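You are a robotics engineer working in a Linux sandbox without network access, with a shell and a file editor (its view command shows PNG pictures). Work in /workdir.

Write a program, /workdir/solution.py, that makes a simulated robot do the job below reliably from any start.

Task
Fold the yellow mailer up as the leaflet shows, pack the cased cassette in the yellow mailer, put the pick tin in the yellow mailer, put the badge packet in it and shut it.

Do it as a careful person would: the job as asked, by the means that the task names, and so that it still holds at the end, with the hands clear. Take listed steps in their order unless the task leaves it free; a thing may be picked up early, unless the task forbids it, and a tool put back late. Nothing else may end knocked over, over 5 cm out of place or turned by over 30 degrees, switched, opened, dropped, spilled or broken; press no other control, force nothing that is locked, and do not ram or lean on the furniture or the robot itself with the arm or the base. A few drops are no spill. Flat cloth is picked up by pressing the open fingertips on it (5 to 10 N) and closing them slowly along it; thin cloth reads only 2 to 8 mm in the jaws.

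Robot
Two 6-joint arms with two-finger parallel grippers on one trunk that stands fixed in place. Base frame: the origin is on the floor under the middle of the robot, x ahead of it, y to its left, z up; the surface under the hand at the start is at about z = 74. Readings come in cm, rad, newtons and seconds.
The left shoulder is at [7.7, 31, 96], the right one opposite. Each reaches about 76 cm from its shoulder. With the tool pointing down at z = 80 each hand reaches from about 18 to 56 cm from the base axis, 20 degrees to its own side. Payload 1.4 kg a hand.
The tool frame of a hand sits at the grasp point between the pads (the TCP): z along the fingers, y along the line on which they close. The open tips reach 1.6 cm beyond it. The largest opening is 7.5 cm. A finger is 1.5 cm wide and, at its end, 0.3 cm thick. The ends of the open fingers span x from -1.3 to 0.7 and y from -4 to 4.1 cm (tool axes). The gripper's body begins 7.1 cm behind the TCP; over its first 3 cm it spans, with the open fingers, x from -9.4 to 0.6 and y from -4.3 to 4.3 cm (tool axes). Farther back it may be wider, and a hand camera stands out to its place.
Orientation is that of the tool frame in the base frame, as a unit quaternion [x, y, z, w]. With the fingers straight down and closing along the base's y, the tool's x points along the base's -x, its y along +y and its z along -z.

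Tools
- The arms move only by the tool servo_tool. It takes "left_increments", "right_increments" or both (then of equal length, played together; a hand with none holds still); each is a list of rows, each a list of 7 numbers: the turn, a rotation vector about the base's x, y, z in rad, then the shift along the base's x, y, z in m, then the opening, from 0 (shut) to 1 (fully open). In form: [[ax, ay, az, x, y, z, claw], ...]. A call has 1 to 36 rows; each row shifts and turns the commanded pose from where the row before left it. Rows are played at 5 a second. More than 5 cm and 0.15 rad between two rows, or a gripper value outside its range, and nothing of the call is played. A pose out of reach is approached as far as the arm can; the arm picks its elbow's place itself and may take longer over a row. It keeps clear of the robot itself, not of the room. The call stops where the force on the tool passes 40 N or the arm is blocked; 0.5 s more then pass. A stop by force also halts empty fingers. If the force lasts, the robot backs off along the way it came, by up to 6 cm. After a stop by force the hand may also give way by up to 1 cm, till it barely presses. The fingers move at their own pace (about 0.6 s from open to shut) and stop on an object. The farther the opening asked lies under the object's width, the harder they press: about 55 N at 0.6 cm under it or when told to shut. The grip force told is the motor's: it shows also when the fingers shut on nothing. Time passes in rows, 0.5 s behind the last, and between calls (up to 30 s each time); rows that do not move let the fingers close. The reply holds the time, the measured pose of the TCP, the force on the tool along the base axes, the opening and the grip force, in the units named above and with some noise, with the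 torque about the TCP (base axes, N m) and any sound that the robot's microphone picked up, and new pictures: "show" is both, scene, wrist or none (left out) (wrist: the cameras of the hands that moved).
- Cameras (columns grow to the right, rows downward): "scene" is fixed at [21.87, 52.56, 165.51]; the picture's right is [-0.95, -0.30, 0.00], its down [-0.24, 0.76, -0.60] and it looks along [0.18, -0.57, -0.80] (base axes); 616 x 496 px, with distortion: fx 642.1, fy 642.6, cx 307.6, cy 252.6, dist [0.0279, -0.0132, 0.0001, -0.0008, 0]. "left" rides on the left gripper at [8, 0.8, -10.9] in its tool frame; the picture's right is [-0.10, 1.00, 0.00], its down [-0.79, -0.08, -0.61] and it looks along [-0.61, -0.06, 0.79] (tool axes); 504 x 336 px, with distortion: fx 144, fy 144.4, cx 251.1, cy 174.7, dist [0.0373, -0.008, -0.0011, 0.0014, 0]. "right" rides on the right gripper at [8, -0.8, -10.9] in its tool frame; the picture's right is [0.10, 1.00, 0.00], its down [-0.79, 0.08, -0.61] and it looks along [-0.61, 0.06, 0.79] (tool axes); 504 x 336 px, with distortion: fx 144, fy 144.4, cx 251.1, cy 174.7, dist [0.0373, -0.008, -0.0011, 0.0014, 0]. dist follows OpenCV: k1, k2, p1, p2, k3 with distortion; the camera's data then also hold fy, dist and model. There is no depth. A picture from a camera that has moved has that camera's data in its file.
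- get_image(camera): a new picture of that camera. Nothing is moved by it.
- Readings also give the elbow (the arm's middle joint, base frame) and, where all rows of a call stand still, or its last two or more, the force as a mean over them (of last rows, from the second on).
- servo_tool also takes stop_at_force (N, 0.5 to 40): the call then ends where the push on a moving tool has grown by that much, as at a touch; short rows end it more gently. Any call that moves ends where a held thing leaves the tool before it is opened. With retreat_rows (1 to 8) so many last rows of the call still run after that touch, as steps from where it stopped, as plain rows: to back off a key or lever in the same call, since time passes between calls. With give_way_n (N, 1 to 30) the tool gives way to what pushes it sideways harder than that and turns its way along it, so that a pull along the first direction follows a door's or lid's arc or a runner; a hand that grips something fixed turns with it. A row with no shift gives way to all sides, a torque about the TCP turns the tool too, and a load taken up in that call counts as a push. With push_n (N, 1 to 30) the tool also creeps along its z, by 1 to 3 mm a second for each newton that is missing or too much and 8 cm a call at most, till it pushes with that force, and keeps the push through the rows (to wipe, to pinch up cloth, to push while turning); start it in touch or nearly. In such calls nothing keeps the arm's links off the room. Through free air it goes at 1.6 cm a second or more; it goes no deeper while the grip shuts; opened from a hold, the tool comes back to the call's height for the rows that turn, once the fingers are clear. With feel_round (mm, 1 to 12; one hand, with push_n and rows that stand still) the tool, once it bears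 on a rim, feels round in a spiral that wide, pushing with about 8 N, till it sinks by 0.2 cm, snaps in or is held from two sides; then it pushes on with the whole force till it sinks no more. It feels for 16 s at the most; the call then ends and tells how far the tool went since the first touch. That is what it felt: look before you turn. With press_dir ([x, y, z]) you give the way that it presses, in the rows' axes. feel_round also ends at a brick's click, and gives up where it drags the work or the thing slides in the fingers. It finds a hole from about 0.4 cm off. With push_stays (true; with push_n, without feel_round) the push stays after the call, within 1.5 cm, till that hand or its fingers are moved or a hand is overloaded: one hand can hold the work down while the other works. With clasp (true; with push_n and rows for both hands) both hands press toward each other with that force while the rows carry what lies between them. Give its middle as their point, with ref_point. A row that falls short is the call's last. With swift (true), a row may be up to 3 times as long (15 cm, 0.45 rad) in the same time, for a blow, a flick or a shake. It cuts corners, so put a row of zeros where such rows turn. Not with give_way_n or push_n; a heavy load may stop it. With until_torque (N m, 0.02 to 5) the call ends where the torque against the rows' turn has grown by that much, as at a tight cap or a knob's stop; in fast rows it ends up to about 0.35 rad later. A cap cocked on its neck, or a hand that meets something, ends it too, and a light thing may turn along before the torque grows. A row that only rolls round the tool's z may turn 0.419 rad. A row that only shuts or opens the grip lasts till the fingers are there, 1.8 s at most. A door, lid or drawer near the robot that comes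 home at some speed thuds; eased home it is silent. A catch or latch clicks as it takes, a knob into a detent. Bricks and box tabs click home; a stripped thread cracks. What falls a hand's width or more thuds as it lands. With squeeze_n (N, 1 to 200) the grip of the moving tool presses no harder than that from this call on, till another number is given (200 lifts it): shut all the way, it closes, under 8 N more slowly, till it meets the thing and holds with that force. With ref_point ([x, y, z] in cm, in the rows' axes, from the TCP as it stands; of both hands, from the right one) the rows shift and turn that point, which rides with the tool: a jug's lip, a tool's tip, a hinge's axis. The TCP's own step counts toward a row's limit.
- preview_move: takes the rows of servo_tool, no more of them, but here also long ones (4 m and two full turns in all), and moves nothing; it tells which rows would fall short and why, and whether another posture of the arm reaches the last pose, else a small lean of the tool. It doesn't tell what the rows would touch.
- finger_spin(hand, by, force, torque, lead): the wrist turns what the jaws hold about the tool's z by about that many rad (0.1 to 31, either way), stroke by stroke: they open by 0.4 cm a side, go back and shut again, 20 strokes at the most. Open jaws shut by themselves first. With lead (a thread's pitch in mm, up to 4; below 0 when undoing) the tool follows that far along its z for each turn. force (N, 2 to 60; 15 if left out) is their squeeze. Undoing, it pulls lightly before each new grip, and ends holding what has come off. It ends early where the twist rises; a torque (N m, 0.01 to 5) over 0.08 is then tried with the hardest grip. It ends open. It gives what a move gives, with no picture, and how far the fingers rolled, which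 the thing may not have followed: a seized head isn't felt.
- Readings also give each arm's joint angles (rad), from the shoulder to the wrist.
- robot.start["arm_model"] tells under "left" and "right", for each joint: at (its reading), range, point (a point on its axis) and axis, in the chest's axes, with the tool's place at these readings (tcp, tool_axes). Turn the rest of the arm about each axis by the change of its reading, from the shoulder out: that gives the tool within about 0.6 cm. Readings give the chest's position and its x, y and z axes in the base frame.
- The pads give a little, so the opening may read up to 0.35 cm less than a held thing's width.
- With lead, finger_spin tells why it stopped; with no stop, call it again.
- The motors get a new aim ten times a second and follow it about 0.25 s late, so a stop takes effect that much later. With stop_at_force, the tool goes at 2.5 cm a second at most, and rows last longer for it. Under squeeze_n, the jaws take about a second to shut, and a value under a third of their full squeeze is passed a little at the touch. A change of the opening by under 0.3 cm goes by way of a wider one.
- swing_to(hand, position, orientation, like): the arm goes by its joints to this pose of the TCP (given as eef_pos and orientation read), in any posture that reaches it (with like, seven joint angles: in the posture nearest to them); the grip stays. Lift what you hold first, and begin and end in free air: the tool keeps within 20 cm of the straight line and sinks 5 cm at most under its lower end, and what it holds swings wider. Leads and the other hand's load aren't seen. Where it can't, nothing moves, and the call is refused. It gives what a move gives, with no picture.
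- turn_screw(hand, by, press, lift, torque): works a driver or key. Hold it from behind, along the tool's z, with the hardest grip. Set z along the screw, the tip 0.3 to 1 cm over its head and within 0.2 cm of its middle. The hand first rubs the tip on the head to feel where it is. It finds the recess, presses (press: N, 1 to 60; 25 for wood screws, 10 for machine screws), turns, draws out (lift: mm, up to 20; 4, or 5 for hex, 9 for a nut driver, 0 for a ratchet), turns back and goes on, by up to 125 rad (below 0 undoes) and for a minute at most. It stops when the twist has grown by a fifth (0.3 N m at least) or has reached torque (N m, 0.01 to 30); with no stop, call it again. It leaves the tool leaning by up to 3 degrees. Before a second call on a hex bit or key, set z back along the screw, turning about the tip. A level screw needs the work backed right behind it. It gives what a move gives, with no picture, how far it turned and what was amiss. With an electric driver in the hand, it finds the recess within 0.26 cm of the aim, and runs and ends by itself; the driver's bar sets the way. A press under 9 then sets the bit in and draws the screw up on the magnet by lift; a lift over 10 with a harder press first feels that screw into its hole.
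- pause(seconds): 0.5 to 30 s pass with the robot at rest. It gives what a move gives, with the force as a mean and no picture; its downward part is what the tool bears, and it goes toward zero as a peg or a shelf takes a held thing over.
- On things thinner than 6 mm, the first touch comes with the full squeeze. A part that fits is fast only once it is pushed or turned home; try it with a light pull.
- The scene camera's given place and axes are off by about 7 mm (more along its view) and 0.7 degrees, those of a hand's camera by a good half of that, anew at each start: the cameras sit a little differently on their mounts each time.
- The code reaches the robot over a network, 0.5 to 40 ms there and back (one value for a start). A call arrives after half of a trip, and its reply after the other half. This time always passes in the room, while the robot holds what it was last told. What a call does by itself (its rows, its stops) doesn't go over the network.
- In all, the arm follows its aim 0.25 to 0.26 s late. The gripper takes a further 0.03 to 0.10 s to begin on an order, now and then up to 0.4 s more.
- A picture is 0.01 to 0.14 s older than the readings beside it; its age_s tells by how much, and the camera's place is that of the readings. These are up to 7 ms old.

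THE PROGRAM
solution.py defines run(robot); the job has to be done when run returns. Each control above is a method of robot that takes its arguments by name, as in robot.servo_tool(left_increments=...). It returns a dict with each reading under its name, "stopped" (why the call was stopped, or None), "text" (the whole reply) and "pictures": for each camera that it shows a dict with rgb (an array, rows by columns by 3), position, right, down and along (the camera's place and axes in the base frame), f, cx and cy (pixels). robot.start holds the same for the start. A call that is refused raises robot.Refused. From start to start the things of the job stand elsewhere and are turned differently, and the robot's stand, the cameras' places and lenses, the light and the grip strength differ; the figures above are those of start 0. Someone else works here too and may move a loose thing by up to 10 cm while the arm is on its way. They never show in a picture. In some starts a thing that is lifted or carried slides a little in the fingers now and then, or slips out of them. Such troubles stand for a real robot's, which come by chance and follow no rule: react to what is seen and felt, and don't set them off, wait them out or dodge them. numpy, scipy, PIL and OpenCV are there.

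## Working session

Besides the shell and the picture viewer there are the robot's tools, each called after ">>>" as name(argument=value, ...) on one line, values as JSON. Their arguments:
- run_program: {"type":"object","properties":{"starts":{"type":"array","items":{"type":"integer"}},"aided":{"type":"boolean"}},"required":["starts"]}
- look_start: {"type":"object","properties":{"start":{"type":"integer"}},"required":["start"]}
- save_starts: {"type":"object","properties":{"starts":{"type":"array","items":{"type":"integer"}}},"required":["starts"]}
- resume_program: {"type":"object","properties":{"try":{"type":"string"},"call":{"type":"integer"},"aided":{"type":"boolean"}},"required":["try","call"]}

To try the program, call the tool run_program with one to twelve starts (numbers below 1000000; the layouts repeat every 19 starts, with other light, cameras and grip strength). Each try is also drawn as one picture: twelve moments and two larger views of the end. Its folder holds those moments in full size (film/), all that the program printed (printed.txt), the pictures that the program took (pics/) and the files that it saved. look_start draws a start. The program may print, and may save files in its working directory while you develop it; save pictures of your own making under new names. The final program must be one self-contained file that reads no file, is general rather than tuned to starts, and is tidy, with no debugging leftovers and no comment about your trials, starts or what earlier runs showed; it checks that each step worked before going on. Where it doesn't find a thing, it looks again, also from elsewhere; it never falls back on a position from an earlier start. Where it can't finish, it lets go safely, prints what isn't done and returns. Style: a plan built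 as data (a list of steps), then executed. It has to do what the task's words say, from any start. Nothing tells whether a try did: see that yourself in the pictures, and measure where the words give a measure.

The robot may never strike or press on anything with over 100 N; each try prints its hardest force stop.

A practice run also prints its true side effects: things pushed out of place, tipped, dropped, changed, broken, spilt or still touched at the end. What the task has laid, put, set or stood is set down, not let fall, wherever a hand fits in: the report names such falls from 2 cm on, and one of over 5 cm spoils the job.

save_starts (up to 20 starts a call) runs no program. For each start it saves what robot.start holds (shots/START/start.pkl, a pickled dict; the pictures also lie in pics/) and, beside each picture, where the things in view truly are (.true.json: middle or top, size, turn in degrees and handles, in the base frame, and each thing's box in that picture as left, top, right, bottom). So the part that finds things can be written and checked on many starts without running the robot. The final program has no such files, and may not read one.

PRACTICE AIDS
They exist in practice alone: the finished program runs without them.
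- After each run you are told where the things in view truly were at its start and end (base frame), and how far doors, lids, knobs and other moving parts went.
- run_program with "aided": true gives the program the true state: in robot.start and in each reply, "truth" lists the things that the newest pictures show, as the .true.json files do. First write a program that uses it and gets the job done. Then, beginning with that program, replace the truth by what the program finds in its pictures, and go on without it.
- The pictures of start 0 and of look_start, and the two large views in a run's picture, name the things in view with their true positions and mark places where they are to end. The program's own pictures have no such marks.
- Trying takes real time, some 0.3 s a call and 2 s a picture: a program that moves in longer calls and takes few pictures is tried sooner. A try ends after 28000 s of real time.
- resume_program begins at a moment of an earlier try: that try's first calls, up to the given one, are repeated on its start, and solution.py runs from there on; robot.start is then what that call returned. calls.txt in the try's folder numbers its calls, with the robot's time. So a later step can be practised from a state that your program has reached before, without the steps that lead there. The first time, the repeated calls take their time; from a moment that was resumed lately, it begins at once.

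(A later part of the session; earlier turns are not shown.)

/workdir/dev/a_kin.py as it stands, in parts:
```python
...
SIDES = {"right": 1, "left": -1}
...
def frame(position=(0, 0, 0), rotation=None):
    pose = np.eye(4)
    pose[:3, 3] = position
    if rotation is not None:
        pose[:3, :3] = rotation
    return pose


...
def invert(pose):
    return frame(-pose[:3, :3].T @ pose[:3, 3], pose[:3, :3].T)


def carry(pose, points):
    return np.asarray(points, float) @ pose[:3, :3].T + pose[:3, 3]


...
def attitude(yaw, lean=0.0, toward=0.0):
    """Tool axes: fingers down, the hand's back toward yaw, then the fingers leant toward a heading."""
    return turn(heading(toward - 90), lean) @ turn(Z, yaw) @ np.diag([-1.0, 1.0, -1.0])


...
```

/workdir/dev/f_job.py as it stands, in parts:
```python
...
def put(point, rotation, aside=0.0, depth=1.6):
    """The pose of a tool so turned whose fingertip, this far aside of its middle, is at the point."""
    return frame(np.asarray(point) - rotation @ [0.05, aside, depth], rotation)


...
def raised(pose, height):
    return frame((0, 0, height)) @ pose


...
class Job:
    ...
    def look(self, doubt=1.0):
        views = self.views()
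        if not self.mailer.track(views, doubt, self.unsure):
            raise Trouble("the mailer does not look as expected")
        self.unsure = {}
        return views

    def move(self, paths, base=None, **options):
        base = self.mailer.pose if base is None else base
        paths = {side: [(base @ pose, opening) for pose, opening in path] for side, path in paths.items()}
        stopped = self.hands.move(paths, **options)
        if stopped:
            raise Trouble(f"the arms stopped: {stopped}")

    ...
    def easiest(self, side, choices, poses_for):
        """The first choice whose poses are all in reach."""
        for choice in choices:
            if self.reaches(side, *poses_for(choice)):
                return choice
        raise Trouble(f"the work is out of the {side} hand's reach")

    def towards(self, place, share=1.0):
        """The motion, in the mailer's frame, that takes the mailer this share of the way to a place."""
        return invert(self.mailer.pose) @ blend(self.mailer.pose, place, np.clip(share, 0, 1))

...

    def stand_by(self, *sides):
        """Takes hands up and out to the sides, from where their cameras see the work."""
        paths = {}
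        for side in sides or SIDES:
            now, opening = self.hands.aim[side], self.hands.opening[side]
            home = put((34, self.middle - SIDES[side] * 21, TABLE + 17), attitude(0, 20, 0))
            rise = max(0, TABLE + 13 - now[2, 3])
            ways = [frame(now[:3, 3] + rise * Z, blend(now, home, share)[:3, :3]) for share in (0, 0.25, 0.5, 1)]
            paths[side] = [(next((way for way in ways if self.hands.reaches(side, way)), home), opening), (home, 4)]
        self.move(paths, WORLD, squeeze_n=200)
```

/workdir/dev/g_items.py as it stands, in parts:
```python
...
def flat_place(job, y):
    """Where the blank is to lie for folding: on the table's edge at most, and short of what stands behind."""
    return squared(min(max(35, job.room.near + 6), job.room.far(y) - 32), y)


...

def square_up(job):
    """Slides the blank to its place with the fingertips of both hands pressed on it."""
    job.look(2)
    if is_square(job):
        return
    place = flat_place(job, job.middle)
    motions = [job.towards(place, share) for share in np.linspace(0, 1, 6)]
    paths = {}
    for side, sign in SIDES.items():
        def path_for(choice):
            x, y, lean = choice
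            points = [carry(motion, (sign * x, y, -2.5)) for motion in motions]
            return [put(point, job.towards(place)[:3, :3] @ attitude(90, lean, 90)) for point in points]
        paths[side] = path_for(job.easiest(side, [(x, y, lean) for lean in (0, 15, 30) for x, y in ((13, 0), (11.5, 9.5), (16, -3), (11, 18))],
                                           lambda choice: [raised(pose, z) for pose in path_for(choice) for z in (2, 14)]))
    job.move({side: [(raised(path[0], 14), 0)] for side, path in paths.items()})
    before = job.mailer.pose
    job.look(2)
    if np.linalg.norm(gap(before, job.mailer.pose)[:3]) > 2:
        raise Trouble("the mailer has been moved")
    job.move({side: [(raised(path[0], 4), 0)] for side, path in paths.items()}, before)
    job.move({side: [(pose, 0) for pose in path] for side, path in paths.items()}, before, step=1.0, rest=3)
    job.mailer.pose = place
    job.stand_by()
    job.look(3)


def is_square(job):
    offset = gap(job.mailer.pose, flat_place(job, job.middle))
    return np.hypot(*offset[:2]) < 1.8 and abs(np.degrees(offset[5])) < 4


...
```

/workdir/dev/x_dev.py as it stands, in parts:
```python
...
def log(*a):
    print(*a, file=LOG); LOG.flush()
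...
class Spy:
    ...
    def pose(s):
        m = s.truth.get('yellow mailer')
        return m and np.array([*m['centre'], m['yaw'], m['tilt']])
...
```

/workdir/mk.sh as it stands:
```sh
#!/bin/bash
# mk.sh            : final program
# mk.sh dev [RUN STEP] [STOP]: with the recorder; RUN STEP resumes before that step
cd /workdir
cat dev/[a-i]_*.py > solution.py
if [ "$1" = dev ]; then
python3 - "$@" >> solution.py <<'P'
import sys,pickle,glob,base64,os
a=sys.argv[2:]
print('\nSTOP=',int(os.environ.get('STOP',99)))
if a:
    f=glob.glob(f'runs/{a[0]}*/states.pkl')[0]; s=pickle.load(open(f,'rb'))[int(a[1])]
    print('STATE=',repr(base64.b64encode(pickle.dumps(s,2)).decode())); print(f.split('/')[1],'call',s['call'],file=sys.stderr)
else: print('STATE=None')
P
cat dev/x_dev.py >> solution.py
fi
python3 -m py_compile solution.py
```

```bash
cd /workdir && python3 - <<'EOF'
s=open('dev/f_job.py').read()
s=s.replace('''    def stand_by(self''','''    def miss(self, side, pose):
        """The shift, in the mailer's frame, from where the tool is to a pose."""
        return pose[:3, 3] - carry(invert(self.mailer.pose), self.hands.pose(side)[:3, 3])

    def drag(self, paths, extra=6, limit=7.0):
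        """Slides pressed fingertips along paths, leading each hand by as much as friction holds it back."""
        leads = dict.fromkeys(paths, np.zeros(3))
        last = len(next(iter(paths.values()))) - 1
        for index in [*range(last), *[last] * extra]:
            self.move({side: [(frame(leads[side]) @ path[index], self.hands.opening[side])] for side, path in paths.items()},
                      step=1.0)
            misses = {side: self.miss(side, path[index]) * (1, 1, 0) for side, path in paths.items()}
            leads = {side: np.clip(leads[side] + 0.7 * misses[side], -limit, limit) for side in paths}
            if index == last and np.abs(list(misses.values())).max() < 0.5:
                break
        self.move({side: [(path[-1], self.hands.opening[side])] for side, path in paths.items()})

    def stand_by(self''')
open('dev/f_job.py','w').write(s)
s=open('dev/g_items.py').read()
a=s.index('def square_up'); b=s.index('def is_square')
s=s[:a]+'''def square_up(job):
    """Slides the blank to its place with the fingertips of both hands pressed on it."""
    job.look(2)
    if is_square(job):
        return
    place = flat_place(job, job.middle)

    def path_for(x, y, lean):
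        rotation = job.towards(place)[:3, :3] @ attitude(90, lean, 90)
        return [put(carry(job.towards(place, share), (x, y, 0)), rotation) for share in np.linspace(0, 1, 7)]

    spots = {}
    for side, sign in SIDES.items():
        choices = [(sign * x, y, lean) for lean in (0, 15, 30) for x, y in ((13, 0), (11.5, 9.5), (15, -3), (11, 18))]
        spots[side] = job.easiest(side, choices, lambda spot: [raised(pose, z) for pose in path_for(*spot) for z in (0, 12)])
    job.move({side: [(raised(path_for(*spots[side])[0], 12), 0)] for side in SIDES})
    job.look(2)
    job.move({side: [(raised(path_for(*spots[side])[0], 2), 0)] for side in SIDES})
    job.move({side: [(raised(path_for(*spots[side])[0], -1.2), 0)] for side in SIDES}, step=1.0)
    job.drag({side: [raised(pose, -1.2) for pose in path_for(*spots[side])[1:]] for side in SIDES})
    job.mailer.pose = place
    job.stand_by()
    job.look(3)


'''+s[b:]
open('dev/g_items.py','w').write(s)
EOF
STOP=7 ./mk.sh dev
```

```text
(no output)
```

>>> run_program(starts=[0,3,8,16], aided=true)

```text
start 0: the program ran to its end; ended at 130 s after 143 calls; force stops 0; side effects: none; picture: runs/067_start0/film.png
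truly, at the start (base frame, cm): yellow mailer middle [33.8, -5.7, 74.1], turned -123.0 degrees; cased cassette middle [44.9, -38.7, 77.4], turned -26.0 degrees; yellow mailer inside top [34.1, -5.9, 74.3], turned -123.0 degrees; pick tin middle [66.3, 20.4, 74.8], turned -179.0 degrees; badge packet middle [56.6, 25.4, 74.8], turned 176.0 degrees; yellow mailer right outer wall middle [26.8, -16.7, 74.1], turned to -0.0 degrees (shut 90.0, open 0.0); yellow mailer right wall top middle [24.6, -20.0, 74.1], turned to 0.0 degrees (shut 90.0, open 0.0); yellow mailer right back ear middle [35.4, -20.6, 74.1], turned to 0.0 degrees (shut 90.0, open 0.0); yellow mailer right front ear middle [19.6, -10.5, 74.1], turned to -0.0 degrees (shut 90.0, open 0.0); yellow mailer right inner wall middle [22.5, -23.3, 74.1], turned to 0.0 degrees (shut 90.0, open 0.0); yellow plug middle [27.4, 41.8, 74.6], turned 0.0 degrees; red plug middle [24.4, 42.1, 74.6], turned 0.0 degrees; yellow mailer back wall middle [41.8, -10.9, 74.1], turned to -0.0 degrees (shut 90.0, open 0.0); blue plug middle [30.4, 37.7, 74.6], turned 0.0 degrees; yellow mailer front wall middle [25.8, -0.6, 74.1], turned to -0.0 degrees (shut 90.0, open 0.0); purple plug middle [33.4, 36.1, 74.6], turned 0.0 degrees
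truly, at the end (base frame, cm): yellow mailer middle [35.1, -2.6, 74.2], turned -95.0 degrees; cased cassette middle [44.9, -38.7, 77.4], turned -26.0 degrees; yellow mailer inside top [35.5, -2.7, 74.3], turned -95.0 degrees; pick tin middle [60.8, 17.9, 74.8], turned 180.0 degrees; badge packet middle [56.6, 25.4, 74.8], turned 176.0 degrees; yellow mailer right inner wall middle [33.5, -23.5, 74.2], turned to -0.0 degrees (shut 90.0, open 0.0); yellow mailer right wall top middle [33.8, -19.6, 74.2], turned to 0.7 degrees (shut 90.0, open 0.0); yellow mailer left inner wall middle [36.8, 18.2, 74.2], turned to -0.0 degrees (shut 90.0, open 0.0); yellow mailer left wall top middle [36.5, 14.3, 74.2], turned to 0.3 degrees (shut 90.0, open 0.0); yellow mailer right outer wall middle [34.1, -15.6, 74.1], turned to -0.0 degrees (shut 90.0, open 0.0); yellow mailer left outer wall middle [36.2, 10.3, 74.1], turned to -0.0 degrees (shut 90.0, open 0.0); yellow mailer left front ear middle [26.7, 9.7, 74.2], turned to 0.0 degrees (shut 90.0, open 0.0); yellow mailer right front ear middle [24.8, -13.5, 74.2], turned to 0.1 degrees (shut 90.0, open 0.0); yellow mailer right back ear middle [43.6, -15.0, 74.2], turned to 0.1 degrees (shut 90.0, open 0.0); yellow mailer left back ear middle [45.4, 8.2, 74.2], turned to 0.0 degrees (shut 90.0, open 0.0); purple plug middle [33.4, 36.1, 74.6], turned 0.0 degrees
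truly, parts that move: yellow mailer right outer wall turns from 90 (shut) to 0 (open) degrees: -0 at the start, -0 to -0 on the way, -0 at the end; yellow mailer right wall top turns from 90 (shut) to 0 (open) degrees: 0 at the start, 0 to 0.7 on the way, 0.7 at the end; yellow mailer right back ear turns from 90 (shut) to 0 (open) degrees: 0 at the start, 0 to 0.1 on the way, 0.1 at the end; yellow mailer right front ear turns from 90 (shut) to 0 (open) degrees: -0 at the start, -0 to 0.1 on the way, 0.1 at the end; yellow mailer right inner wall turns from 90 (shut) to 0 (open) degrees: 0 at the start, 0 to 0 on the way, -0 at the end; yellow mailer back wall turns from 90 (shut) to 0 (open) degrees: -0 at the start, -0 to -0 on the way, 0 at the end; yellow mailer front wall turns from 90 (shut) to 0 (open) degrees: -0 at the start, -0 to 0.1 on the way, 0.1 at the end; yellow mailer left outer wall turns from 90 (shut) to 0 (open) degrees: -0 at the start, -0 to -0 on the way, -0 at the end
Not yet done: square the blank up.
Not yet done: square the blank up.
Not yet done: square the blank up.
Not yet done: square the blank up.
Not yet done: square the blank up.
FAILED at 2 square the blank up t 129.9

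start 3: the program ran to its end; ended at 174 s after 142 calls; force stops 0; side effects: none; picture: runs/067_start3/film.png
truly, at the start (base frame, cm): yellow mailer middle [27.0, -15.1, 74.1], turned -89.0 degrees; cased cassette middle [37.2, -47.9, 77.4], turned -34.0 degrees; yellow mailer inside top [27.4, -15.1, 74.3], turned -89.0 degrees; pick tin middle [40.1, 9.1, 74.8], turned 110.0 degrees; badge packet middle [36.6, 20.7, 74.8], turned -138.0 degrees; yellow mailer left inner wall middle [26.7, 5.8, 74.1], turned to 0.0 degrees (shut 90.0, open 0.0); yellow mailer left wall top middle [26.8, 1.9, 74.1], turned to 0.0 degrees (shut 90.0, open 0.0); yellow mailer left outer wall middle [26.8, -2.1, 74.1], turned to -0.0 degrees (shut 90.0, open 0.0); yellow mailer right outer wall middle [27.2, -28.1, 74.1], turned to -0.0 degrees (shut 90.0, open 0.0); yellow mailer right wall top middle [27.2, -32.1, 74.1], turned to 0.0 degrees (shut 90.0, open 0.0); yellow mailer right back ear middle [36.6, -26.6, 74.1], turned to 0.0 degrees (shut 90.0, open 0.0); yellow mailer left back ear middle [36.2, -3.3, 74.1], turned to 0.0 degrees (shut 90.0, open 0.0); yellow mailer left front ear middle [17.4, -3.6, 74.1], turned to -0.0 degrees (shut 90.0, open 0.0); yellow mailer right inner wall middle [27.3, -36.0, 74.1], turned to 0.0 degrees (shut 90.0, open 0.0); yellow mailer right front ear middle [17.7, -26.9, 74.1], turned to -0.0 degrees (shut 90.0, open 0.0); yellow mailer back wall middle [36.6, -15.0, 74.1], turned to -0.0 degrees (shut 90.0, open 0.0)
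truly, at the end (base frame, cm): yellow mailer middle [36.6, -11.8, 74.2], turned -89.0 degrees; cased cassette middle [37.2, -47.9, 77.4], turned -34.0 degrees; yellow mailer inside top [37.0, -11.8, 74.3], turned -89.0 degrees; pick tin middle [46.2, 16.4, 74.8], turned 160.0 degrees; badge packet middle [37.3, 21.3, 74.8], turned 123.0 degrees; yellow mailer right back ear middle [44.9, -20.8, 77.9], turned to 89.0 degrees (shut 90.0, open 0.0); yellow mailer right lid wing middle [54.7, -22.6, 79.0], turned to 0.5 degrees (shut 90.0, open 0.0); yellow mailer left front ear middle [27.4, -0.3, 75.6], turned to 1.3 degrees (shut 90.0, open 0.0); yellow mailer back wall middle [45.9, -11.7, 75.5], turned to 21.7 degrees (shut 90.0, open 0.0); yellow mailer lid middle [54.6, -11.7, 79.0], turned to -0.3 degrees (shut 90.0, open 0.0); yellow mailer left outer wall middle [36.5, 1.2, 74.2], turned to 0.4 degrees (shut 90.0, open 0.0); yellow mailer left wall top middle [36.4, 5.2, 74.2], turned to 0.2 degrees (shut 90.0, open 0.0); yellow mailer right outer wall middle [36.7, -24.8, 74.2], turned to 0.2 degrees (shut 90.0, open 0.0); yellow mailer front wall middle [27.4, -11.9, 75.6], turned to 23.4 degrees (shut 90.0, open 0.0); yellow mailer left inner wall middle [36.4, 9.1, 74.3], turned to 0.1 degrees (shut 90.0, open 0.0); yellow mailer right wall top middle [36.8, -28.8, 74.2], turned to 0.3 degrees (shut 90.0, open 0.0)
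truly, parts that move: yellow mailer left inner wall turns from 90 (shut) to 0 (open) degrees: 0 at the start, -0.2 to 0.1 on the way, 0.1 at the end; yellow mailer left wall top turns from 90 (shut) to 0 (open) degrees: 0 at the start, -0.1 to 0.2 on the way, 0.2 at the end; yellow mailer left outer wall turns from 90 (shut) to 0 (open) degrees: -0 at the start, -0 to 2.8 on the way, 0.4 at the end; yellow mailer right outer wall turns from 90 (shut) to 0 (open) degrees: -0 at the start, -0 to 0.2 on the way, 0.2 at the end; yellow mailer right wall top turns from 90 (shut) to 0 (open) degrees: 0 at the start, 0 to 1.1 on the way, 0.3 at the end; yellow mailer right back ear turns from 90 (shut) to 0 (open) degrees: 0 at the start, 0 to 172 on the way, 89 at the end; yellow mailer left back ear turns from 90 (shut) to 0 (open) degrees: 0 at the start, 0 to 172 on the way, 85.3 at the end; yellow mailer left front ear turns from 90 (shut) to 0 (open) degrees: -0 at the start, -0 to 1.4 on the way, 1.3 at the end
Not yet done: fold the left back ear.
stopped before 7 t 173.5

start 8: the program ran to its end; ended at 126 s after 133 calls; force stops 0; side effects: none; picture: runs/067_start8/film.png
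truly, at the start (base frame, cm): yellow mailer middle [45.3, 2.0, 74.1], turned -57.0 degrees; cased cassette middle [58.2, -30.9, 77.4], turned -14.0 degrees; yellow mailer inside top [45.7, 2.2, 74.3], turned -57.0 degrees; pick tin middle [58.3, 32.5, 74.8], turned 25.0 degrees; badge packet middle [43.7, 35.6, 74.8], turned -179.0 degrees; yellow mailer left inner wall middle [34.0, 19.6, 74.1], turned to 0.0 degrees (shut 90.0, open 0.0); yellow mailer left wall top middle [36.1, 16.3, 74.1], turned to 0.0 degrees (shut 90.0, open 0.0); yellow mailer left outer wall middle [38.3, 12.9, 74.1], turned to -0.0 degrees (shut 90.0, open 0.0); yellow mailer left back ear middle [46.9, 16.9, 74.1], turned to 0.0 degrees (shut 90.0, open 0.0); yellow mailer left front ear middle [31.1, 6.7, 74.1], turned to -0.0 degrees (shut 90.0, open 0.0); yellow mailer left lid wing middle [55.3, 21.5, 74.1], turned to 0.0 degrees (shut 90.0, open 0.0); yellow mailer back wall middle [53.4, 7.2, 74.1], turned to -0.0 degrees (shut 90.0, open 0.0); yellow mailer front wall middle [37.3, -3.1, 74.1], turned to -0.0 degrees (shut 90.0, open 0.0); yellow mailer lid middle [61.3, 12.3, 74.1], turned to -0.0 degrees (shut 90.0, open 0.0); purple plug middle [43.4, 46.1, 74.6], turned 0.0 degrees; blue plug middle [40.4, 47.7, 74.6], turned 0.0 degrees
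truly, at the end (base frame, cm): yellow mailer middle [37.3, 3.9, 74.2], turned -85.0 degrees; cased cassette middle [58.2, -30.9, 77.4], turned -14.0 degrees; yellow mailer inside top [37.7, 3.9, 74.3], turned -85.0 degrees; pick tin middle [58.3, 32.5, 74.8], turned 25.0 degrees; badge packet middle [44.5, 35.1, 74.8], turned 99.0 degrees; yellow mailer left inner wall middle [35.6, 24.7, 74.2], turned to -0.0 degrees (shut 90.0, open 0.0); yellow mailer right inner wall middle [39.0, -16.9, 74.2], turned to 0.1 degrees (shut 90.0, open 0.0); yellow mailer left wall top middle [35.9, 20.8, 74.2], turned to 0.4 degrees (shut 90.0, open 0.0); yellow mailer right wall top middle [38.6, -13.0, 74.2], turned to 0.5 degrees (shut 90.0, open 0.0); yellow mailer left outer wall middle [36.2, 16.9, 74.2], turned to 0.0 degrees (shut 90.0, open 0.0); yellow mailer right outer wall middle [38.3, -9.1, 74.2], turned to -0.0 degrees (shut 90.0, open 0.0); yellow mailer right front ear middle [28.8, -8.5, 74.2], turned to 0.1 degrees (shut 90.0, open 0.0); yellow mailer left front ear middle [26.9, 14.7, 74.2], turned to 0.0 degrees (shut 90.0, open 0.0); yellow mailer left back ear middle [45.7, 16.3, 74.2], turned to 0.0 degrees (shut 90.0, open 0.0); yellow mailer right back ear middle [47.6, -6.9, 74.2], turned to 0.1 degrees (shut 90.0, open 0.0); yellow mailer front wall middle [27.8, 3.1, 74.2], turned to 0.1 degrees (shut 90.0, open 0.0)
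truly, parts that move: yellow mailer left inner wall turns from 90 (shut) to 0 (open) degrees: 0 at the start, 0 to 0 on the way, -0 at the end; yellow mailer left wall top turns from 90 (shut) to 0 (open) degrees: 0 at the start, 0 to 0.4 on the way, 0.4 at the end; yellow mailer left outer wall turns from 90 (shut) to 0 (open) degrees: -0 at the start, -0 to -0 on the way, 0 at the end; yellow mailer left back ear turns from 90 (shut) to 0 (open) degrees: 0 at the start, 0 to 0 on the way, 0 at the end; yellow mailer left front ear turns from 90 (shut) to 0 (open) degrees: -0 at the start, -0 to -0 on the way, 0 at the end; yellow mailer left lid wing turns from 90 (shut) to 0 (open) degrees: 0 at the start, 0 to 0 on the way, 0 at the end; yellow mailer back wall turns from 90 (shut) to 0 (open) degrees: -0 at the start, -0 to -0 on the way, -0 at the end; yellow mailer front wall turns from 90 (shut) to 0 (open) degrees: -0 at the start, -0 to 0.1 on the way, 0.1 at the end
Not yet done: square the blank up.
Not yet done: square the blank up.
Not yet done: square the blank up.
Not yet done: square the blank up.
Not yet done: square the blank up.
FAILED at 2 square the blank up t 125.3

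start 16: the program ran to its end; ended at 161 s after 149 calls; force stops 0; side effects: none; picture: runs/067_start16/film.png
truly, at the start (base frame, cm): yellow mailer middle [46.2, -18.3, 74.1], turned -103.0 degrees; cased cassette middle [41.1, -48.4, 77.4], turned 2.0 degrees; yellow mailer inside top [46.6, -18.4, 74.3], turned -103.0 degrees; pick tin middle [46.8, 17.3, 74.8], turned 143.0 degrees; badge packet middle [38.8, 5.0, 74.8], turned 20.0 degrees; yellow mailer right front ear middle [34.5, -27.6, 74.1], turned to -0.0 degrees (shut 90.0, open 0.0); yellow plug middle [37.4, 36.8, 74.6], turned 0.0 degrees; red plug middle [34.4, 37.1, 74.6], turned 0.0 degrees; blue plug middle [40.4, 32.7, 74.6], turned 0.0 degrees; yellow mailer right outer wall middle [43.3, -31.0, 74.1], turned to -0.0 degrees (shut 90.0, open 0.0); purple plug middle [43.4, 31.1, 74.6], turned 0.0 degrees; yellow mailer front wall middle [37.0, -16.2, 74.1], turned to -0.0 degrees (shut 90.0, open 0.0); yellow mailer right wall top middle [42.5, -34.9, 74.1], turned to 0.0 degrees (shut 90.0, open 0.0); modular synthesiser middle [53.3, 51.5, 77.1], turned -90.0 degrees; yellow mailer right inner wall middle [41.6, -38.7, 74.1], turned to 0.0 degrees (shut 90.0, open 0.0); yellow mailer right back ear middle [52.8, -31.7, 74.1], turned to 0.0 degrees (shut 90.0, open 0.0)
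truly, at the end (base frame, cm): yellow mailer middle [38.5, -12.5, 74.2], turned -94.0 degrees; cased cassette middle [41.1, -48.4, 77.4], turned 2.0 degrees; yellow mailer inside top [38.9, -12.6, 74.3], turned -94.0 degrees; pick tin middle [46.8, 17.3, 74.8], turned 143.0 degrees; badge packet middle [39.3, 21.0, 74.8], turned -20.0 degrees; yellow mailer right inner wall middle [36.9, -33.4, 74.2], turned to -0.1 degrees (shut 90.0, open 0.0); yellow mailer right wall top middle [37.2, -29.5, 74.2], turned to 0.6 degrees (shut 90.0, open 0.0); yellow mailer left inner wall middle [40.0, 8.3, 74.2], turned to -0.0 degrees (shut 90.0, open 0.0); yellow mailer left wall top middle [39.8, 4.4, 74.2], turned to 0.2 degrees (shut 90.0, open 0.0); yellow mailer right outer wall middle [37.5, -25.5, 74.2], turned to 0.0 degrees (shut 90.0, open 0.0); yellow mailer left outer wall middle [39.5, 0.4, 74.2], turned to 0.1 degrees (shut 90.0, open 0.0); yellow mailer left front ear middle [30.0, -0.2, 74.2], turned to 0.0 degrees (shut 90.0, open 0.0); yellow mailer right front ear middle [28.2, -23.4, 74.2], turned to 0.0 degrees (shut 90.0, open 0.0); yellow mailer right back ear middle [47.0, -24.8, 74.2], turned to 0.1 degrees (shut 90.0, open 0.0); yellow mailer left back ear middle [48.6, -4.2, 76.8], turned to 89.4 degrees (shut 90.0, open 0.0); yellow mailer front wall middle [29.0, -11.8, 74.2], turned to 0.1 degrees (shut 90.0, open 0.0)
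truly, parts that move: yellow mailer right front ear turns from 90 (shut) to 0 (open) degrees: -0 at the start, -0 to 0.1 on the way, 0 at the end; yellow mailer right outer wall turns from 90 (shut) to 0 (open) degrees: -0 at the start, -0 to 0.1 on the way, 0 at the end; yellow mailer front wall turns from 90 (shut) to 0 (open) degrees: -0 at the start, -0 to 0.1 on the way, 0.1 at the end; yellow mailer right wall top turns from 90 (shut) to 0 (open) degrees: 0 at the start, 0 to 1.1 on the way, 0.6 at the end; yellow mailer right inner wall turns from 90 (shut) to 0 (open) degrees: 0 at the start, -0.1 to 0 on the way, -0.1 at the end; yellow mailer right back ear turns from 90 (shut) to 0 (open) degrees: 0 at the start, 0 to 0.1 on the way, 0.1 at the end; yellow mailer left front ear turns from 90 (shut) to 0 (open) degrees: -0 at the start, -0 to -0 on the way, 0 at the end; yellow mailer left wall top turns from 90 (shut) to 0 (open) degrees: 0 at the start, 0 to 0.2 on the way, 0.2 at the end
Not yet done: square the blank up.
Not yet done: fold the left back ear.
Trouble (fold the right back ear): the work is out of the left hand's reach.
Trouble (fold the right back ear): the work is out of the left hand's reach.
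Trouble (fold the right back ear): the work is out of the left hand's reach.
Trouble (fold the right back ear): the work is out of the left hand's reach.
Trouble (fold the right back ear): the work is out of the left hand's reach.
Trouble (fold the right back ear): the work is out of the left hand's reach.
FAILED at 4 fold the right back ear t 160.4
```

```bash
cd /workdir; cat > lg.sh <<'EOF'
#!/bin/bash
# lg.sh RUN START FROM [TO]: the log of steps FROM..TO
awk -v a=$3 -v b=${4:-$3} '/^== /{on=($2>=a && $2<=b)} on' /workdir/runs/$1*_start$2/log.txt | sed -E 's/ w0\.0[0-9]//g; s/lag/d/g; s/\. / /g; s/\.\]/]/g; s/ +/ /g; s/\[ /[/g; s/ \]/]/g; s/-0([] ])/0\1/g; s/^([0-9]+) t[0-9]+ [a-z_]+:/\1 /; s/>[a-z_]+:/>/'
EOF
chmod +x lg.sh; ./lg.sh 067 0 2 | head -34 | cut -c1-150; ./lg.sh 067 3 3 6 | cut -c1-180
```

```text
== 2 square the blank up call 33 t 51
 LOOK1 pics..22 ok 0.90/391 0.4s M[34 -5.5 73.9 -122.7] err[0.2 0.2 0.3] 
37 1004 R[12.9 0.1 12] d[0 0 0] F[5 0 -1] L[-13.1 0.2 12.2] d[0 -0.1 -0.2] F[0 -12 -3]
 LOOK2 pics..25 ok 0.82/375 0.4s M[33.8 -5.5 74 -122.7] err[0 0.2 0.3] 
41 1006 R[13 0.2 2.1] d[0 -0.2 -0.1] F[1 0 1] L[-13.2 0.4 2.3] d[0.1 -0.4 -0.2] F[-1 4 0]
42 1007 R[12.8 0.2 0.2] d[0.1 -0.2 -1.4] F[4 -1 17] L[-13.2 0.4 0.2] d[0.1 -0.3 -1.3] F[0 2 6]
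43 1008>894 R[12.9 0.4 0.2] d[-0.5 0.7 -1.4] F[3 -3 15] L[-13.4 0.4 0.2] d[-0.1 -1.6 -1.4] F[1 4 6]
44 1008>894 R[12.9 0.5 0.2] d[-1.6 2.1 -1.4] F[5 -4 12] L[-13.7 -0.3 0.2] d[-0.4 -3.3 -1.3] F[0 9 3]
45 1008>894 R[12.4 1.2 0.3] d[-2.8 3.5 -1.5] F[7 -10 14] L[-14.2 -3.2 0.2] d[-0.4 -3.3 -1.3] F[1 4 3] M[33.7 -5.3 74.1 -119 0]
46 1008>894 R[10.6 3.4 0.4] d[-3.2 3.6 -1.5] F[6 -5 8] L[-14.6 -5.2 0.1] d[-0.3 -3.1 -1.2] F[0 7 5] M[34.4 -4.6 74.1 -112 0]
47 1008>894 R[9 5.2 0.4] d[-3.2 3.2 -1.6] F[7 -5 9] L[-14.6 -6.4 0.1] d[-0.2 -3.2 -1.2] F[1 4 6] M[35 -4 74.1 -106 0]
48 1008>894 R[7.3 6.4 0.5] d[-2.9 2.8 -1.6] F[7 -6 8] L[-14.5 -7.5 0.1] d[-0.3 -3.3 -1.2] F[-1 7 5] M[35.5 -3.5 74.1 -102 0]
49 1008>900 R[7.2 6.2 0.4] d[0.1 -0.1 -1.6] F[-2 4 9] L[-14.4 -7.4 0] d[-0.1 -0.4 -1.3] F[-1 -6 7]
50 1010>911 R[20.8 -0.9 16.9] d[0.2 -0.1 0.1] F[-3 5 1] w4.01 L[-20.7 -0.8 17] d[-0.3 -0.2 0] F[2 4 1] w3.97
 LOOK3 pics..28 ok 0.88/420 0.4s M[35.7 -3.3 74 -101.6] err[0.2 0.2 -0.6] 
# Not yet done: square the blank up.
 LOOK4 pics..31 ok 0.88/420 0.4s M[35.7 -3.3 74 -101.6] err[0.2 0.2 -0.6] 
57 1004 R[13 0.1 12] d[0 -0.1 0] F[2 -2 0] L[-13.1 0.3 12] d[0.1 -0.2 0] F[-1 -2 -1]
 LOOK5 pics..34 ok 0.84/375 0.4s M[35.5 -3.3 74.1 -101.6] err[0 0.2 -0.6] 
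61 1006 R[12.9 0.3 2.1] d[0.1 -0.2 -0.1] F[1 -1 1] L[-13.2 0.3 2.4] d[0.2 -0.3 -0.4] F[0 -2 2]
62 1007 R[12.8 0.2 0.2] d[0.2 -0.1 -1.4] F[2 -2 10] L[-13.1 0.3 0] d[0.1 -0.2 -1.2] F[-2 -4 6]
63 1008>894 R[12.9 0.3 0.2] d[-0.1 0.1 -1.4] F[2 -3 11] L[-13.1 0.3 0] d[-0.1 -0.7 -1.2] F[0 3 5]
64 1008>894 R[12.8 0.2 0.2] d[-0.2 0.5 -1.4] F[3 -3 11] L[-13.1 0.2 0] d[-0.3 -1.7 -1.2] F[0 4 6]
65 1008>894 R[12.8 0.3 0.2] d[-0.6 1 -1.5] F[3 -3 10] L[-13.1 0.1 0] d[-0.6 -2.9 -1.2] F[0 5 5]
66 1008>894 R[12.8 0.4 0.2] d[-1.1 1.6 -1.5] F[4 -4 11] L[-13.3 -1 0] d[-0.8 -3.5 -1.2] F[1 4 5]
67 1008>894 R[12.6 0.4 0.2] d[-1.6 2.4 -1.5] F[6 -6 11] L[-13.5 -2 0] d[-0.9 -3.8 -1.2] F[2 7 4]
68 1008>894 R[12.4 0.9 0.3] d[-2.1 2.9 -1.6] F[3 -4 8] L[-13.7 -2.9 0] d[-1 -3.8 -1.2] F[1 4 5] M[35.2 -3.1 74.1 -98 0]
69 1008>894 R[12.2 1 0.3] d[-2.4 3.3 -1.6] F[3 -5 9] L[-13.8 -3.2 0] d[-1 -3.7 -1.2] F[1 5 4]
70 1008>894 R[12 1.2 0.4] d[-2.5 3.5 -1.6] F[3 -4 8] L[-13.8 -3.3 0] d[-1 -3.5 -1.2] F[1 3 5]
71 1008>900 R[12.1 1.2 0.3] d[-0.5 0.6 -1.5] F[-2 3 11] L[-13.8 -3.1 -0.1] d[-0.1 -0.2 -1.2] F[-3 -6 8]
72 1010>911 R[20.9 -0.8 16.9] d[0.1 -0.1 0.1] F[-1 1 0] w4.03 L[-20.8 -1 17] d[-0.2 0 0] F[1 6 2] w3.95
 LOOK6 pics..37 ok 0.89/390 0.5s M[35.4 -2.7 74 -96.7] err[0.2 0.2 0.3] 
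# Not yet done: square the blank up.
 LOOK7 pics..40 ok 0.89/390 0.4s M[35.4 -2.7 74 -96.7] err[0.2 0.2 0.3] 
== 3 fold the left back ear call 65 t 79
66 1161 R[5 4.9 11.8] d[0 0.1 0.2] F[1 -1 0] w4.02 L[-15.3 9.4 13.4] d[-0.1 0.1 0] F[0 -1 -1] w3.73
67 1162>882 R[3.5 9.8 1.8] d[0 -0.3 -0.3] F[-3 4 0] w4.02
68 1162>883 R[3.6 9.8 0.3] d[-0.1 -0.2 -3.4] F[2 -6 24] w4.01
69 1163 L[-15.2 9.9 6] d[-0.3 -0.4 -0.1] F[0 1 2] w3.73
 LOOK4 pics..32 ok 0.68/217 0.3s M[29.4 -12.7 74 -90.6] err[-0.3 0 0.4] 
73 1166 L[-14.7 9.8 1.9] d[0.2 -0.3 -0.4] F[-1 -5 5] w3.74
74 1167 L[-13.3 9.8 2] d[1.7 -0.3 -0.4] F[-11 -4 6] w3.76
75 1170 L[-8.8 12.7 1.7] d[4.8 -3 -0.4] F[-23 0 18] w3.81 M[30.7 -15.8 74.2 -94 0]
76 1171 L[-6.7 9.8 9.3] d[0 -0.2 0.4] F[2 2 -1] w3.73 | lbe=12
77 1172 R[4.1 9.9 8.8] d[-0.4 -0.4 0.2] F[0 4 -1] w3.99 L[-14.3 9.4 13.7] d[0.1 0.1 0.5] F[-1 -7 -2] w3.73
 LOOK5 pics..35 ok 0.81/311 0.6s M[30.4 -15.5 74.1 -94] err[-0.2 0 0] lbe=10(12)
# Not yet done: fold the left back ear.
81 1161 R[4.8 5.2 11.9] d[0.2 -0.2 0.1] F[-2 4 2] w3.99 L[-15.5 9.6 13.4] d[0.2 0 0] F[-1 -2 0] w3.73
82 1162>882 R[3.4 9.7 1.6] d[0.2 -0.1 -0.1] F[2 -3 2] w3.99
83 1162>883 R[3.4 9.8 0.2] d[0.1 -0.3 -3.3] F[2 -7 24] w3.99
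84 1163 L[-15.4 9.9 6] d[-0.1 -0.3 -0.1] F[1 0 2] w3.73
 LOOK6 pics..38 ok 0.67/231 0.4s M[30.4 -15.5 74 -94.1] err[-0.2 0 -0.1] 
88 1166 L[-14.7 9.7 2] d[0.1 -0.1 -0.5] F[0 1 0] w3.73
89 1167 L[-11.7 9.8 2] d[0.1 -0.2 -0.4] F[0 2 -1] w3.73
90 1170 L[-4.2 9.7 2.6] d[0.3 -0.1 -1.2] F[-4 -3 5] w3.73 | lbe=172
91 1171 L[-6.6 9.7 9.2] d[0 -0.1 0.5] F[1 2 -1] w3.73 | lbe=90
92 1172 R[3.4 9.6 8.8] d[0.1 0 0.2] F[1 1 -3] w3.99 L[-14.1 9.3 13.7] d[-0.1 0.2 0.6] F[2 1 -3] w3.73
 LOOK7 pics..41 ok 0.87/382 0.6s M[30.4 -15.7 74.1 -94.1] err[-0.2 -0.2 -0.1] lbe=91(90)
== 4 fold the right back ear call 95 t 113
96 1161 R[15.3 9.5 13.3] d[0.1 0 0.1] F[0 -1 -1] w3.73 L[-5 5.1 12.2] d[0 -0.1 -0.1] F[-1 -1 -1] w3.99
97 1162>882 L[-3.3 9.8 1.8] d[-0.2 -0.2 -0.3] F[-1 -1 1] w3.99
98 1162>883 L[-3 10.1 0.5] d[-0.5 -0.6 -3.6] F[-4 -3 11] w4.01
99 1163 R[15.4 9.5 5.6] d[0.1 0.1 0.3] F[-3 -3 2] w3.73
 LOOK8 pics..44 ok 0.71/368 0.3s M[30.7 -16.1 74 -94.3] err[-0.2 -0.3 -0.3] 
103 1166 R[14.6 9.5 2] d[0 0.1 -0.4] F[0 -5 4] w3.72
104 1167 R[13.1 10 2] d[-1.5 -0.4 -0.4] F[10 3 3] w3.73
105 1170 R[3.7 9.8 2.4] d[0.2 -0.3 -1.1] F[1 0 4] w3.72 | rbe=172 M[31.4 -15.3 74.2 -94 0]
106 1171 R[6.4 9.5 9.3] d[0.2 0.1 0.4] F[-2 -1 -1] w3.74 | rbe=89
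107 1172 R[13.7 9.6 13.8] d[0.5 -0.1 0.4] F[-2 -4 -3] w3.74 L[-3.9 9.6 8.8] d[0.1 -0.4 0.2] F[-2 0 -3] w4.00
 LOOK9 pics..47 ok 0.87/501 0.6s M[31.1 -15.5 74.1 -93.9] err[-0.3 -0.3 0.1] rbe=89(89)
== 5 crease the back wall call 110 t 130
111 1200>911 L[-24.3 1.6 16.6] d[-0.2 -0.4 0.4] F[4 4 1] w4.00
112 1201>1186 R[8.9 11 9.8] d[0.1 0 0.1] F[2 -2 0] w3.07
 LOOK10 pics..50 ok 0.87/512 0.5s M[31.2 -15.4 74 -93.8] err[-0.2 -0.2 0.2] 
116 1201>1188 R[8.9 11.3 3.1] d[0.1 -0.2 -0.2] F[0 -1 1] w3.07
117 1201>1189 R[8.9 11.2 3] d[0.1 -0.2 -0.1] F[0 0 1] w0.22
118 1209 R[4.9 12.8 6.1] d[-0.2 -0.2 -0.1] F[1 0 4] w0.22 | bw=54 M[36.9 -12.5 74.2 -89 0]
119 1211 R[4.5 15.3 5] d[0.1 0.1 0] F[3 -4 1] w0.22 | bw=26 M[36.7 -11.9 74.1 -90 0]
120 1214 R[8.8 9.2 4.9] d[0.1 0 0] F[0 -2 0] w2.98 | bw=22
121 1215 R[9.1 7.3 11] d[-0.1 0 0.5] F[0 0 -2] w2.98
 LOOK11 pics..53 ok 0.69/604 0.6s M[36.5 -12 74 -89.5] err[-0.2 -0.1 0.5] bw=21(22)
== 6 crease the front wall call 124 t 147
125 1228 L[-10.2 -7.4 12] d[0.2 -0.2 0] F[-2 -2 -3]
126 1229>1186 R[8.9 9.5 11.4] d[0.2 -0.1 0.1] F[2 -6 -1] w2.98
 LOOK12 pics..56 ok 0.70/685 0.4s M[36.5 -12.1 74 -89.5] err[-0.2 -0.2 0.5] 
130 1229>1188 R[8.9 9.5 4.6] d[0.1 -0.1 -0.1] F[0 -7 1] w2.98
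131 1229>1189 R[8.9 9.6 4.6] d[0.2 -0.1 -0.1] F[0 2 2] w0.22
132 1234 L[-6.8 -7.6 1.7] d[-0.1 0 -0.2] F[1 0 2]
133 1235 L[-6.8 -7.5 0.4] d[-0.1 -0.1 -2.1] F[-4 -3 12]
134 1238 R[9.8 -3.1 15.2] d[-0.7 0.1 0.5] F[1 1 0] w0.22 | rbe=86 lbe=86 bw=29 fw=53 M[33.3 -12.9 79.1 -96 53]
135 1239 R[9.4 6.7 10.4] d[-0.4 -0.4 0] F[2 -6 -2] w0.22 | rbe=91 bw=20 fw=24 M[36.3 -12.6 76.6 -90 24]
136 1240 L[-12.1 -7.4 11.8] d[0.1 -0.1 0.2] F[2 0 -1]
137 1241 R[8.9 9.6 4.5] d[0.2 -0.2 0] F[1 -3 1] w0.22 M[36.6 -11.8 74.3 -89 2]
 LOOK13 pics..59 ok 0.64/709 0.6s M[36.4 -11.9 74.2 -89.4] err[-0.2 -0.1 -0.4] fw=25(23)
141 1243 R[9.1 9.6 4.6] d[0.2 -0.2 0] F[1 -3 0] w3.01
142 1244 R[9.1 9.4 11] d[0.2 0 0.5] F[0 0 0] w3.01
# stopped before 7 t 173.5
```

```bash
cd /workdir && grep -n -A22 "def back_ear\|def bear\|def ear" dev/x17_ok.py | head -40 | cut -c1-220; ./lg.sh 067 16 3 3 | cut -c1-170 | grep -v "116[123]"
```

```text
1:def back_ear(L,h):
2-    go=L.go; S=L.say; sg=SIDES[h]; o='left' if sg>0 else 'right'; n=h+' back ear'
3-    mv=lambda pts,**k: go(**{h[0]:[L.side(sg,p[0],9.5,p[1],p[2] if len(p)>2 else 62) for p in pts]},**k)
4-    go(**{h[0]:L.side(sg,17,5,12,40),o[0]:L.P((-sg*5,5,12),0,15,0,4)}); L.hold(o,-sg*3.5,9.5,10,w=4,deep=3.4,first=9); mv([(15.8,2)])
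5-    for k in range(5):
6-        mv([(15.6,-0.4)],step=1); mv([(12.8,-0.3)],step=0.5)
7-        if k and L.A.get(n,0)>8: break
8-        mv([(12,-0.4)]+[(9+3.2*np.cos(a),0.15+4.6*np.sin(a)) for a in np.radians(range(10,61,10))],step=1)
9-        mv([(15,4.5),(15.8,1.5)],step=1.5); S('off')
10-    mv([(*spot('right back ear',{'right back ear':a},13,9.5,0)[::2],max(52,62-a/10)) for a in [*range(10,171,16),180,190]],step=1.2)
11-    mv([(6,4,52),(8,8,52)],step=2); go(**{h[0]:L.side(sg,14,3,14,30),o[0]:L.up(o,11)}); S('free')
12-    assert L.A[n]>80
13:def back_ears(L):
14-    back_ear(L,'left'); L.sync(); back_ear(L,'right')
15-def pinch_back(L,b,lean=0):
16-    go=L.go; P=L.P
17-    G=lambda dz,w:P(spot('right back ear',{'right back ear':L.A['right back ear'],'back wall':b},12.8,10.1,0.15)+[0,0,dz],0,lean,0,w,(0,0,0.9))
18-    go(r=G(5,3)); go(r=G(0,3),step=1.5); L.grip('right',0); L.say('pinch','r')
19-    return G(0,0)
20-def walls(L):
21-    go=L.go; S=L.say; P=L.P
22-    go(l=P((-14,-2,14),w=0))
23-    g=pinch_back(L,0)
24-    M2=frame((35,-6.5,TABLE),turn(Z,-90)); g=(M2@invert(L.M)@g[0],*g[1:]); L.M=M2; go(r=g,step=1.5); S('moved','r')
25-    B=lambda a,dy=0:L.moved(frame((0,dy,0))@placement('back wall',{'back wall':a}),g,0)
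26-    go(r=[B(a) for a in range(10,61,10)],step=1.5); S('bw','r')
27-    go(r=[B(45,1),B(27,3.5)],step=1.5); L.grip('right',3); L.sync(); S('rel','r')
28-    b=L.A['back wall']; g=pinch_back(L,b)
29-def tilt(L):
30-    go=L.go; S=L.say; P=L.P; g=(L.H.aim['right'],0,np.array([0,0,0.9]))
31-    B=lambda a,dy=0:L.moved(frame((0,dy,0))@placement('back wall',{'back wall':a}),g,0)
32-    L.hold('left',-7,-7.6,20,-90,0,-90,2.0,10)
33-    F=lambda a:L.moved(about(np.array([0,-5.9,0.15]),X,a),g,0)
34-    go(r=[F(a) for a in range(8,65,8)],step=1.5); S('tip','lr')
35-    go(r=[F(a) for a in range(56,23,-8)],step=2); go(l=L.P((-12,-7.6,12),-90,20,-90))
== 3 fold the left back ear call 77 t 79
 LOOK7 pics..40 ok 0.74/393 0.3s M[37.4 -12.2 74 -91.9] err[-0.6 -0.6 0.1] 
85 1166 L[-14.6 9.7 1.8] d[0.1 -0.2 -0.3] F[-1 -2 1] w3.77
86 1167 L[-13.1 10 1.8] d[1.5 -0.4 -0.1] F[-9 -2 4] w3.80
87 1170 L[-3.5 9.4 1.9] d[-0.4 0.1 -0.5] F[-2 -6 5] w3.76 | lbe=30 M[38.5 -12.5 74.2 -94 0]
88 1171 L[-6.6 9.6 9.2] d[-0.1 0 0.5] F[-1 -5 -1] w3.77
89 1172 R[3.9 9.9 8.8] d[-0.2 -0.5 0.1] F[1 -6 -1] w4.01 L[-14 9.6 13.8] d[-0.3 0 0.4] F[3 10 1] w3.77
 LOOK8 pics..43 ok 0.79/480 0.6s M[37.9 -13.1 74.2 -94] err[-0.6 -0.6 0] lbe=31(29)
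# Not yet done: fold the left back ear.
 LOOK9 pics..46 ok 0.72/436 0.4s M[37.9 -13.1 74.1 -94.1] err[-0.6 -0.6 -0.1] 
100 1166 L[-14.7 9.8 1.7] d[0.1 -0.3 -0.2] F[-1 -3 2] w3.77
101 1167 L[-11.6 9.8 1.8] d[0 -0.2 -0.2] F[1 0 1] w3.77
102 1170 L[-4 9.7 2.2] d[0.1 -0.2 -0.9] F[-2 -2 3] w3.77 | lbe=172
103 1171 L[-6.7 9.7 8.9] d[0 -0.1 0.8] F[2 2 -2] w3.77 | lbe=90
104 1172 R[3.4 9.7 8.8] d[0.1 -0.1 0.3] F[2 -4 -3] w4.01 L[-14.1 9.9 13.9] d[-0.1 -0.3 0.3] F[2 11 0] w3.77
 LOOK10 pics..49 ok 0.88/477 0.6s M[38 -13.3 74.2 -94] err[-0.5 -0.8 0] lbe=90(89)
```

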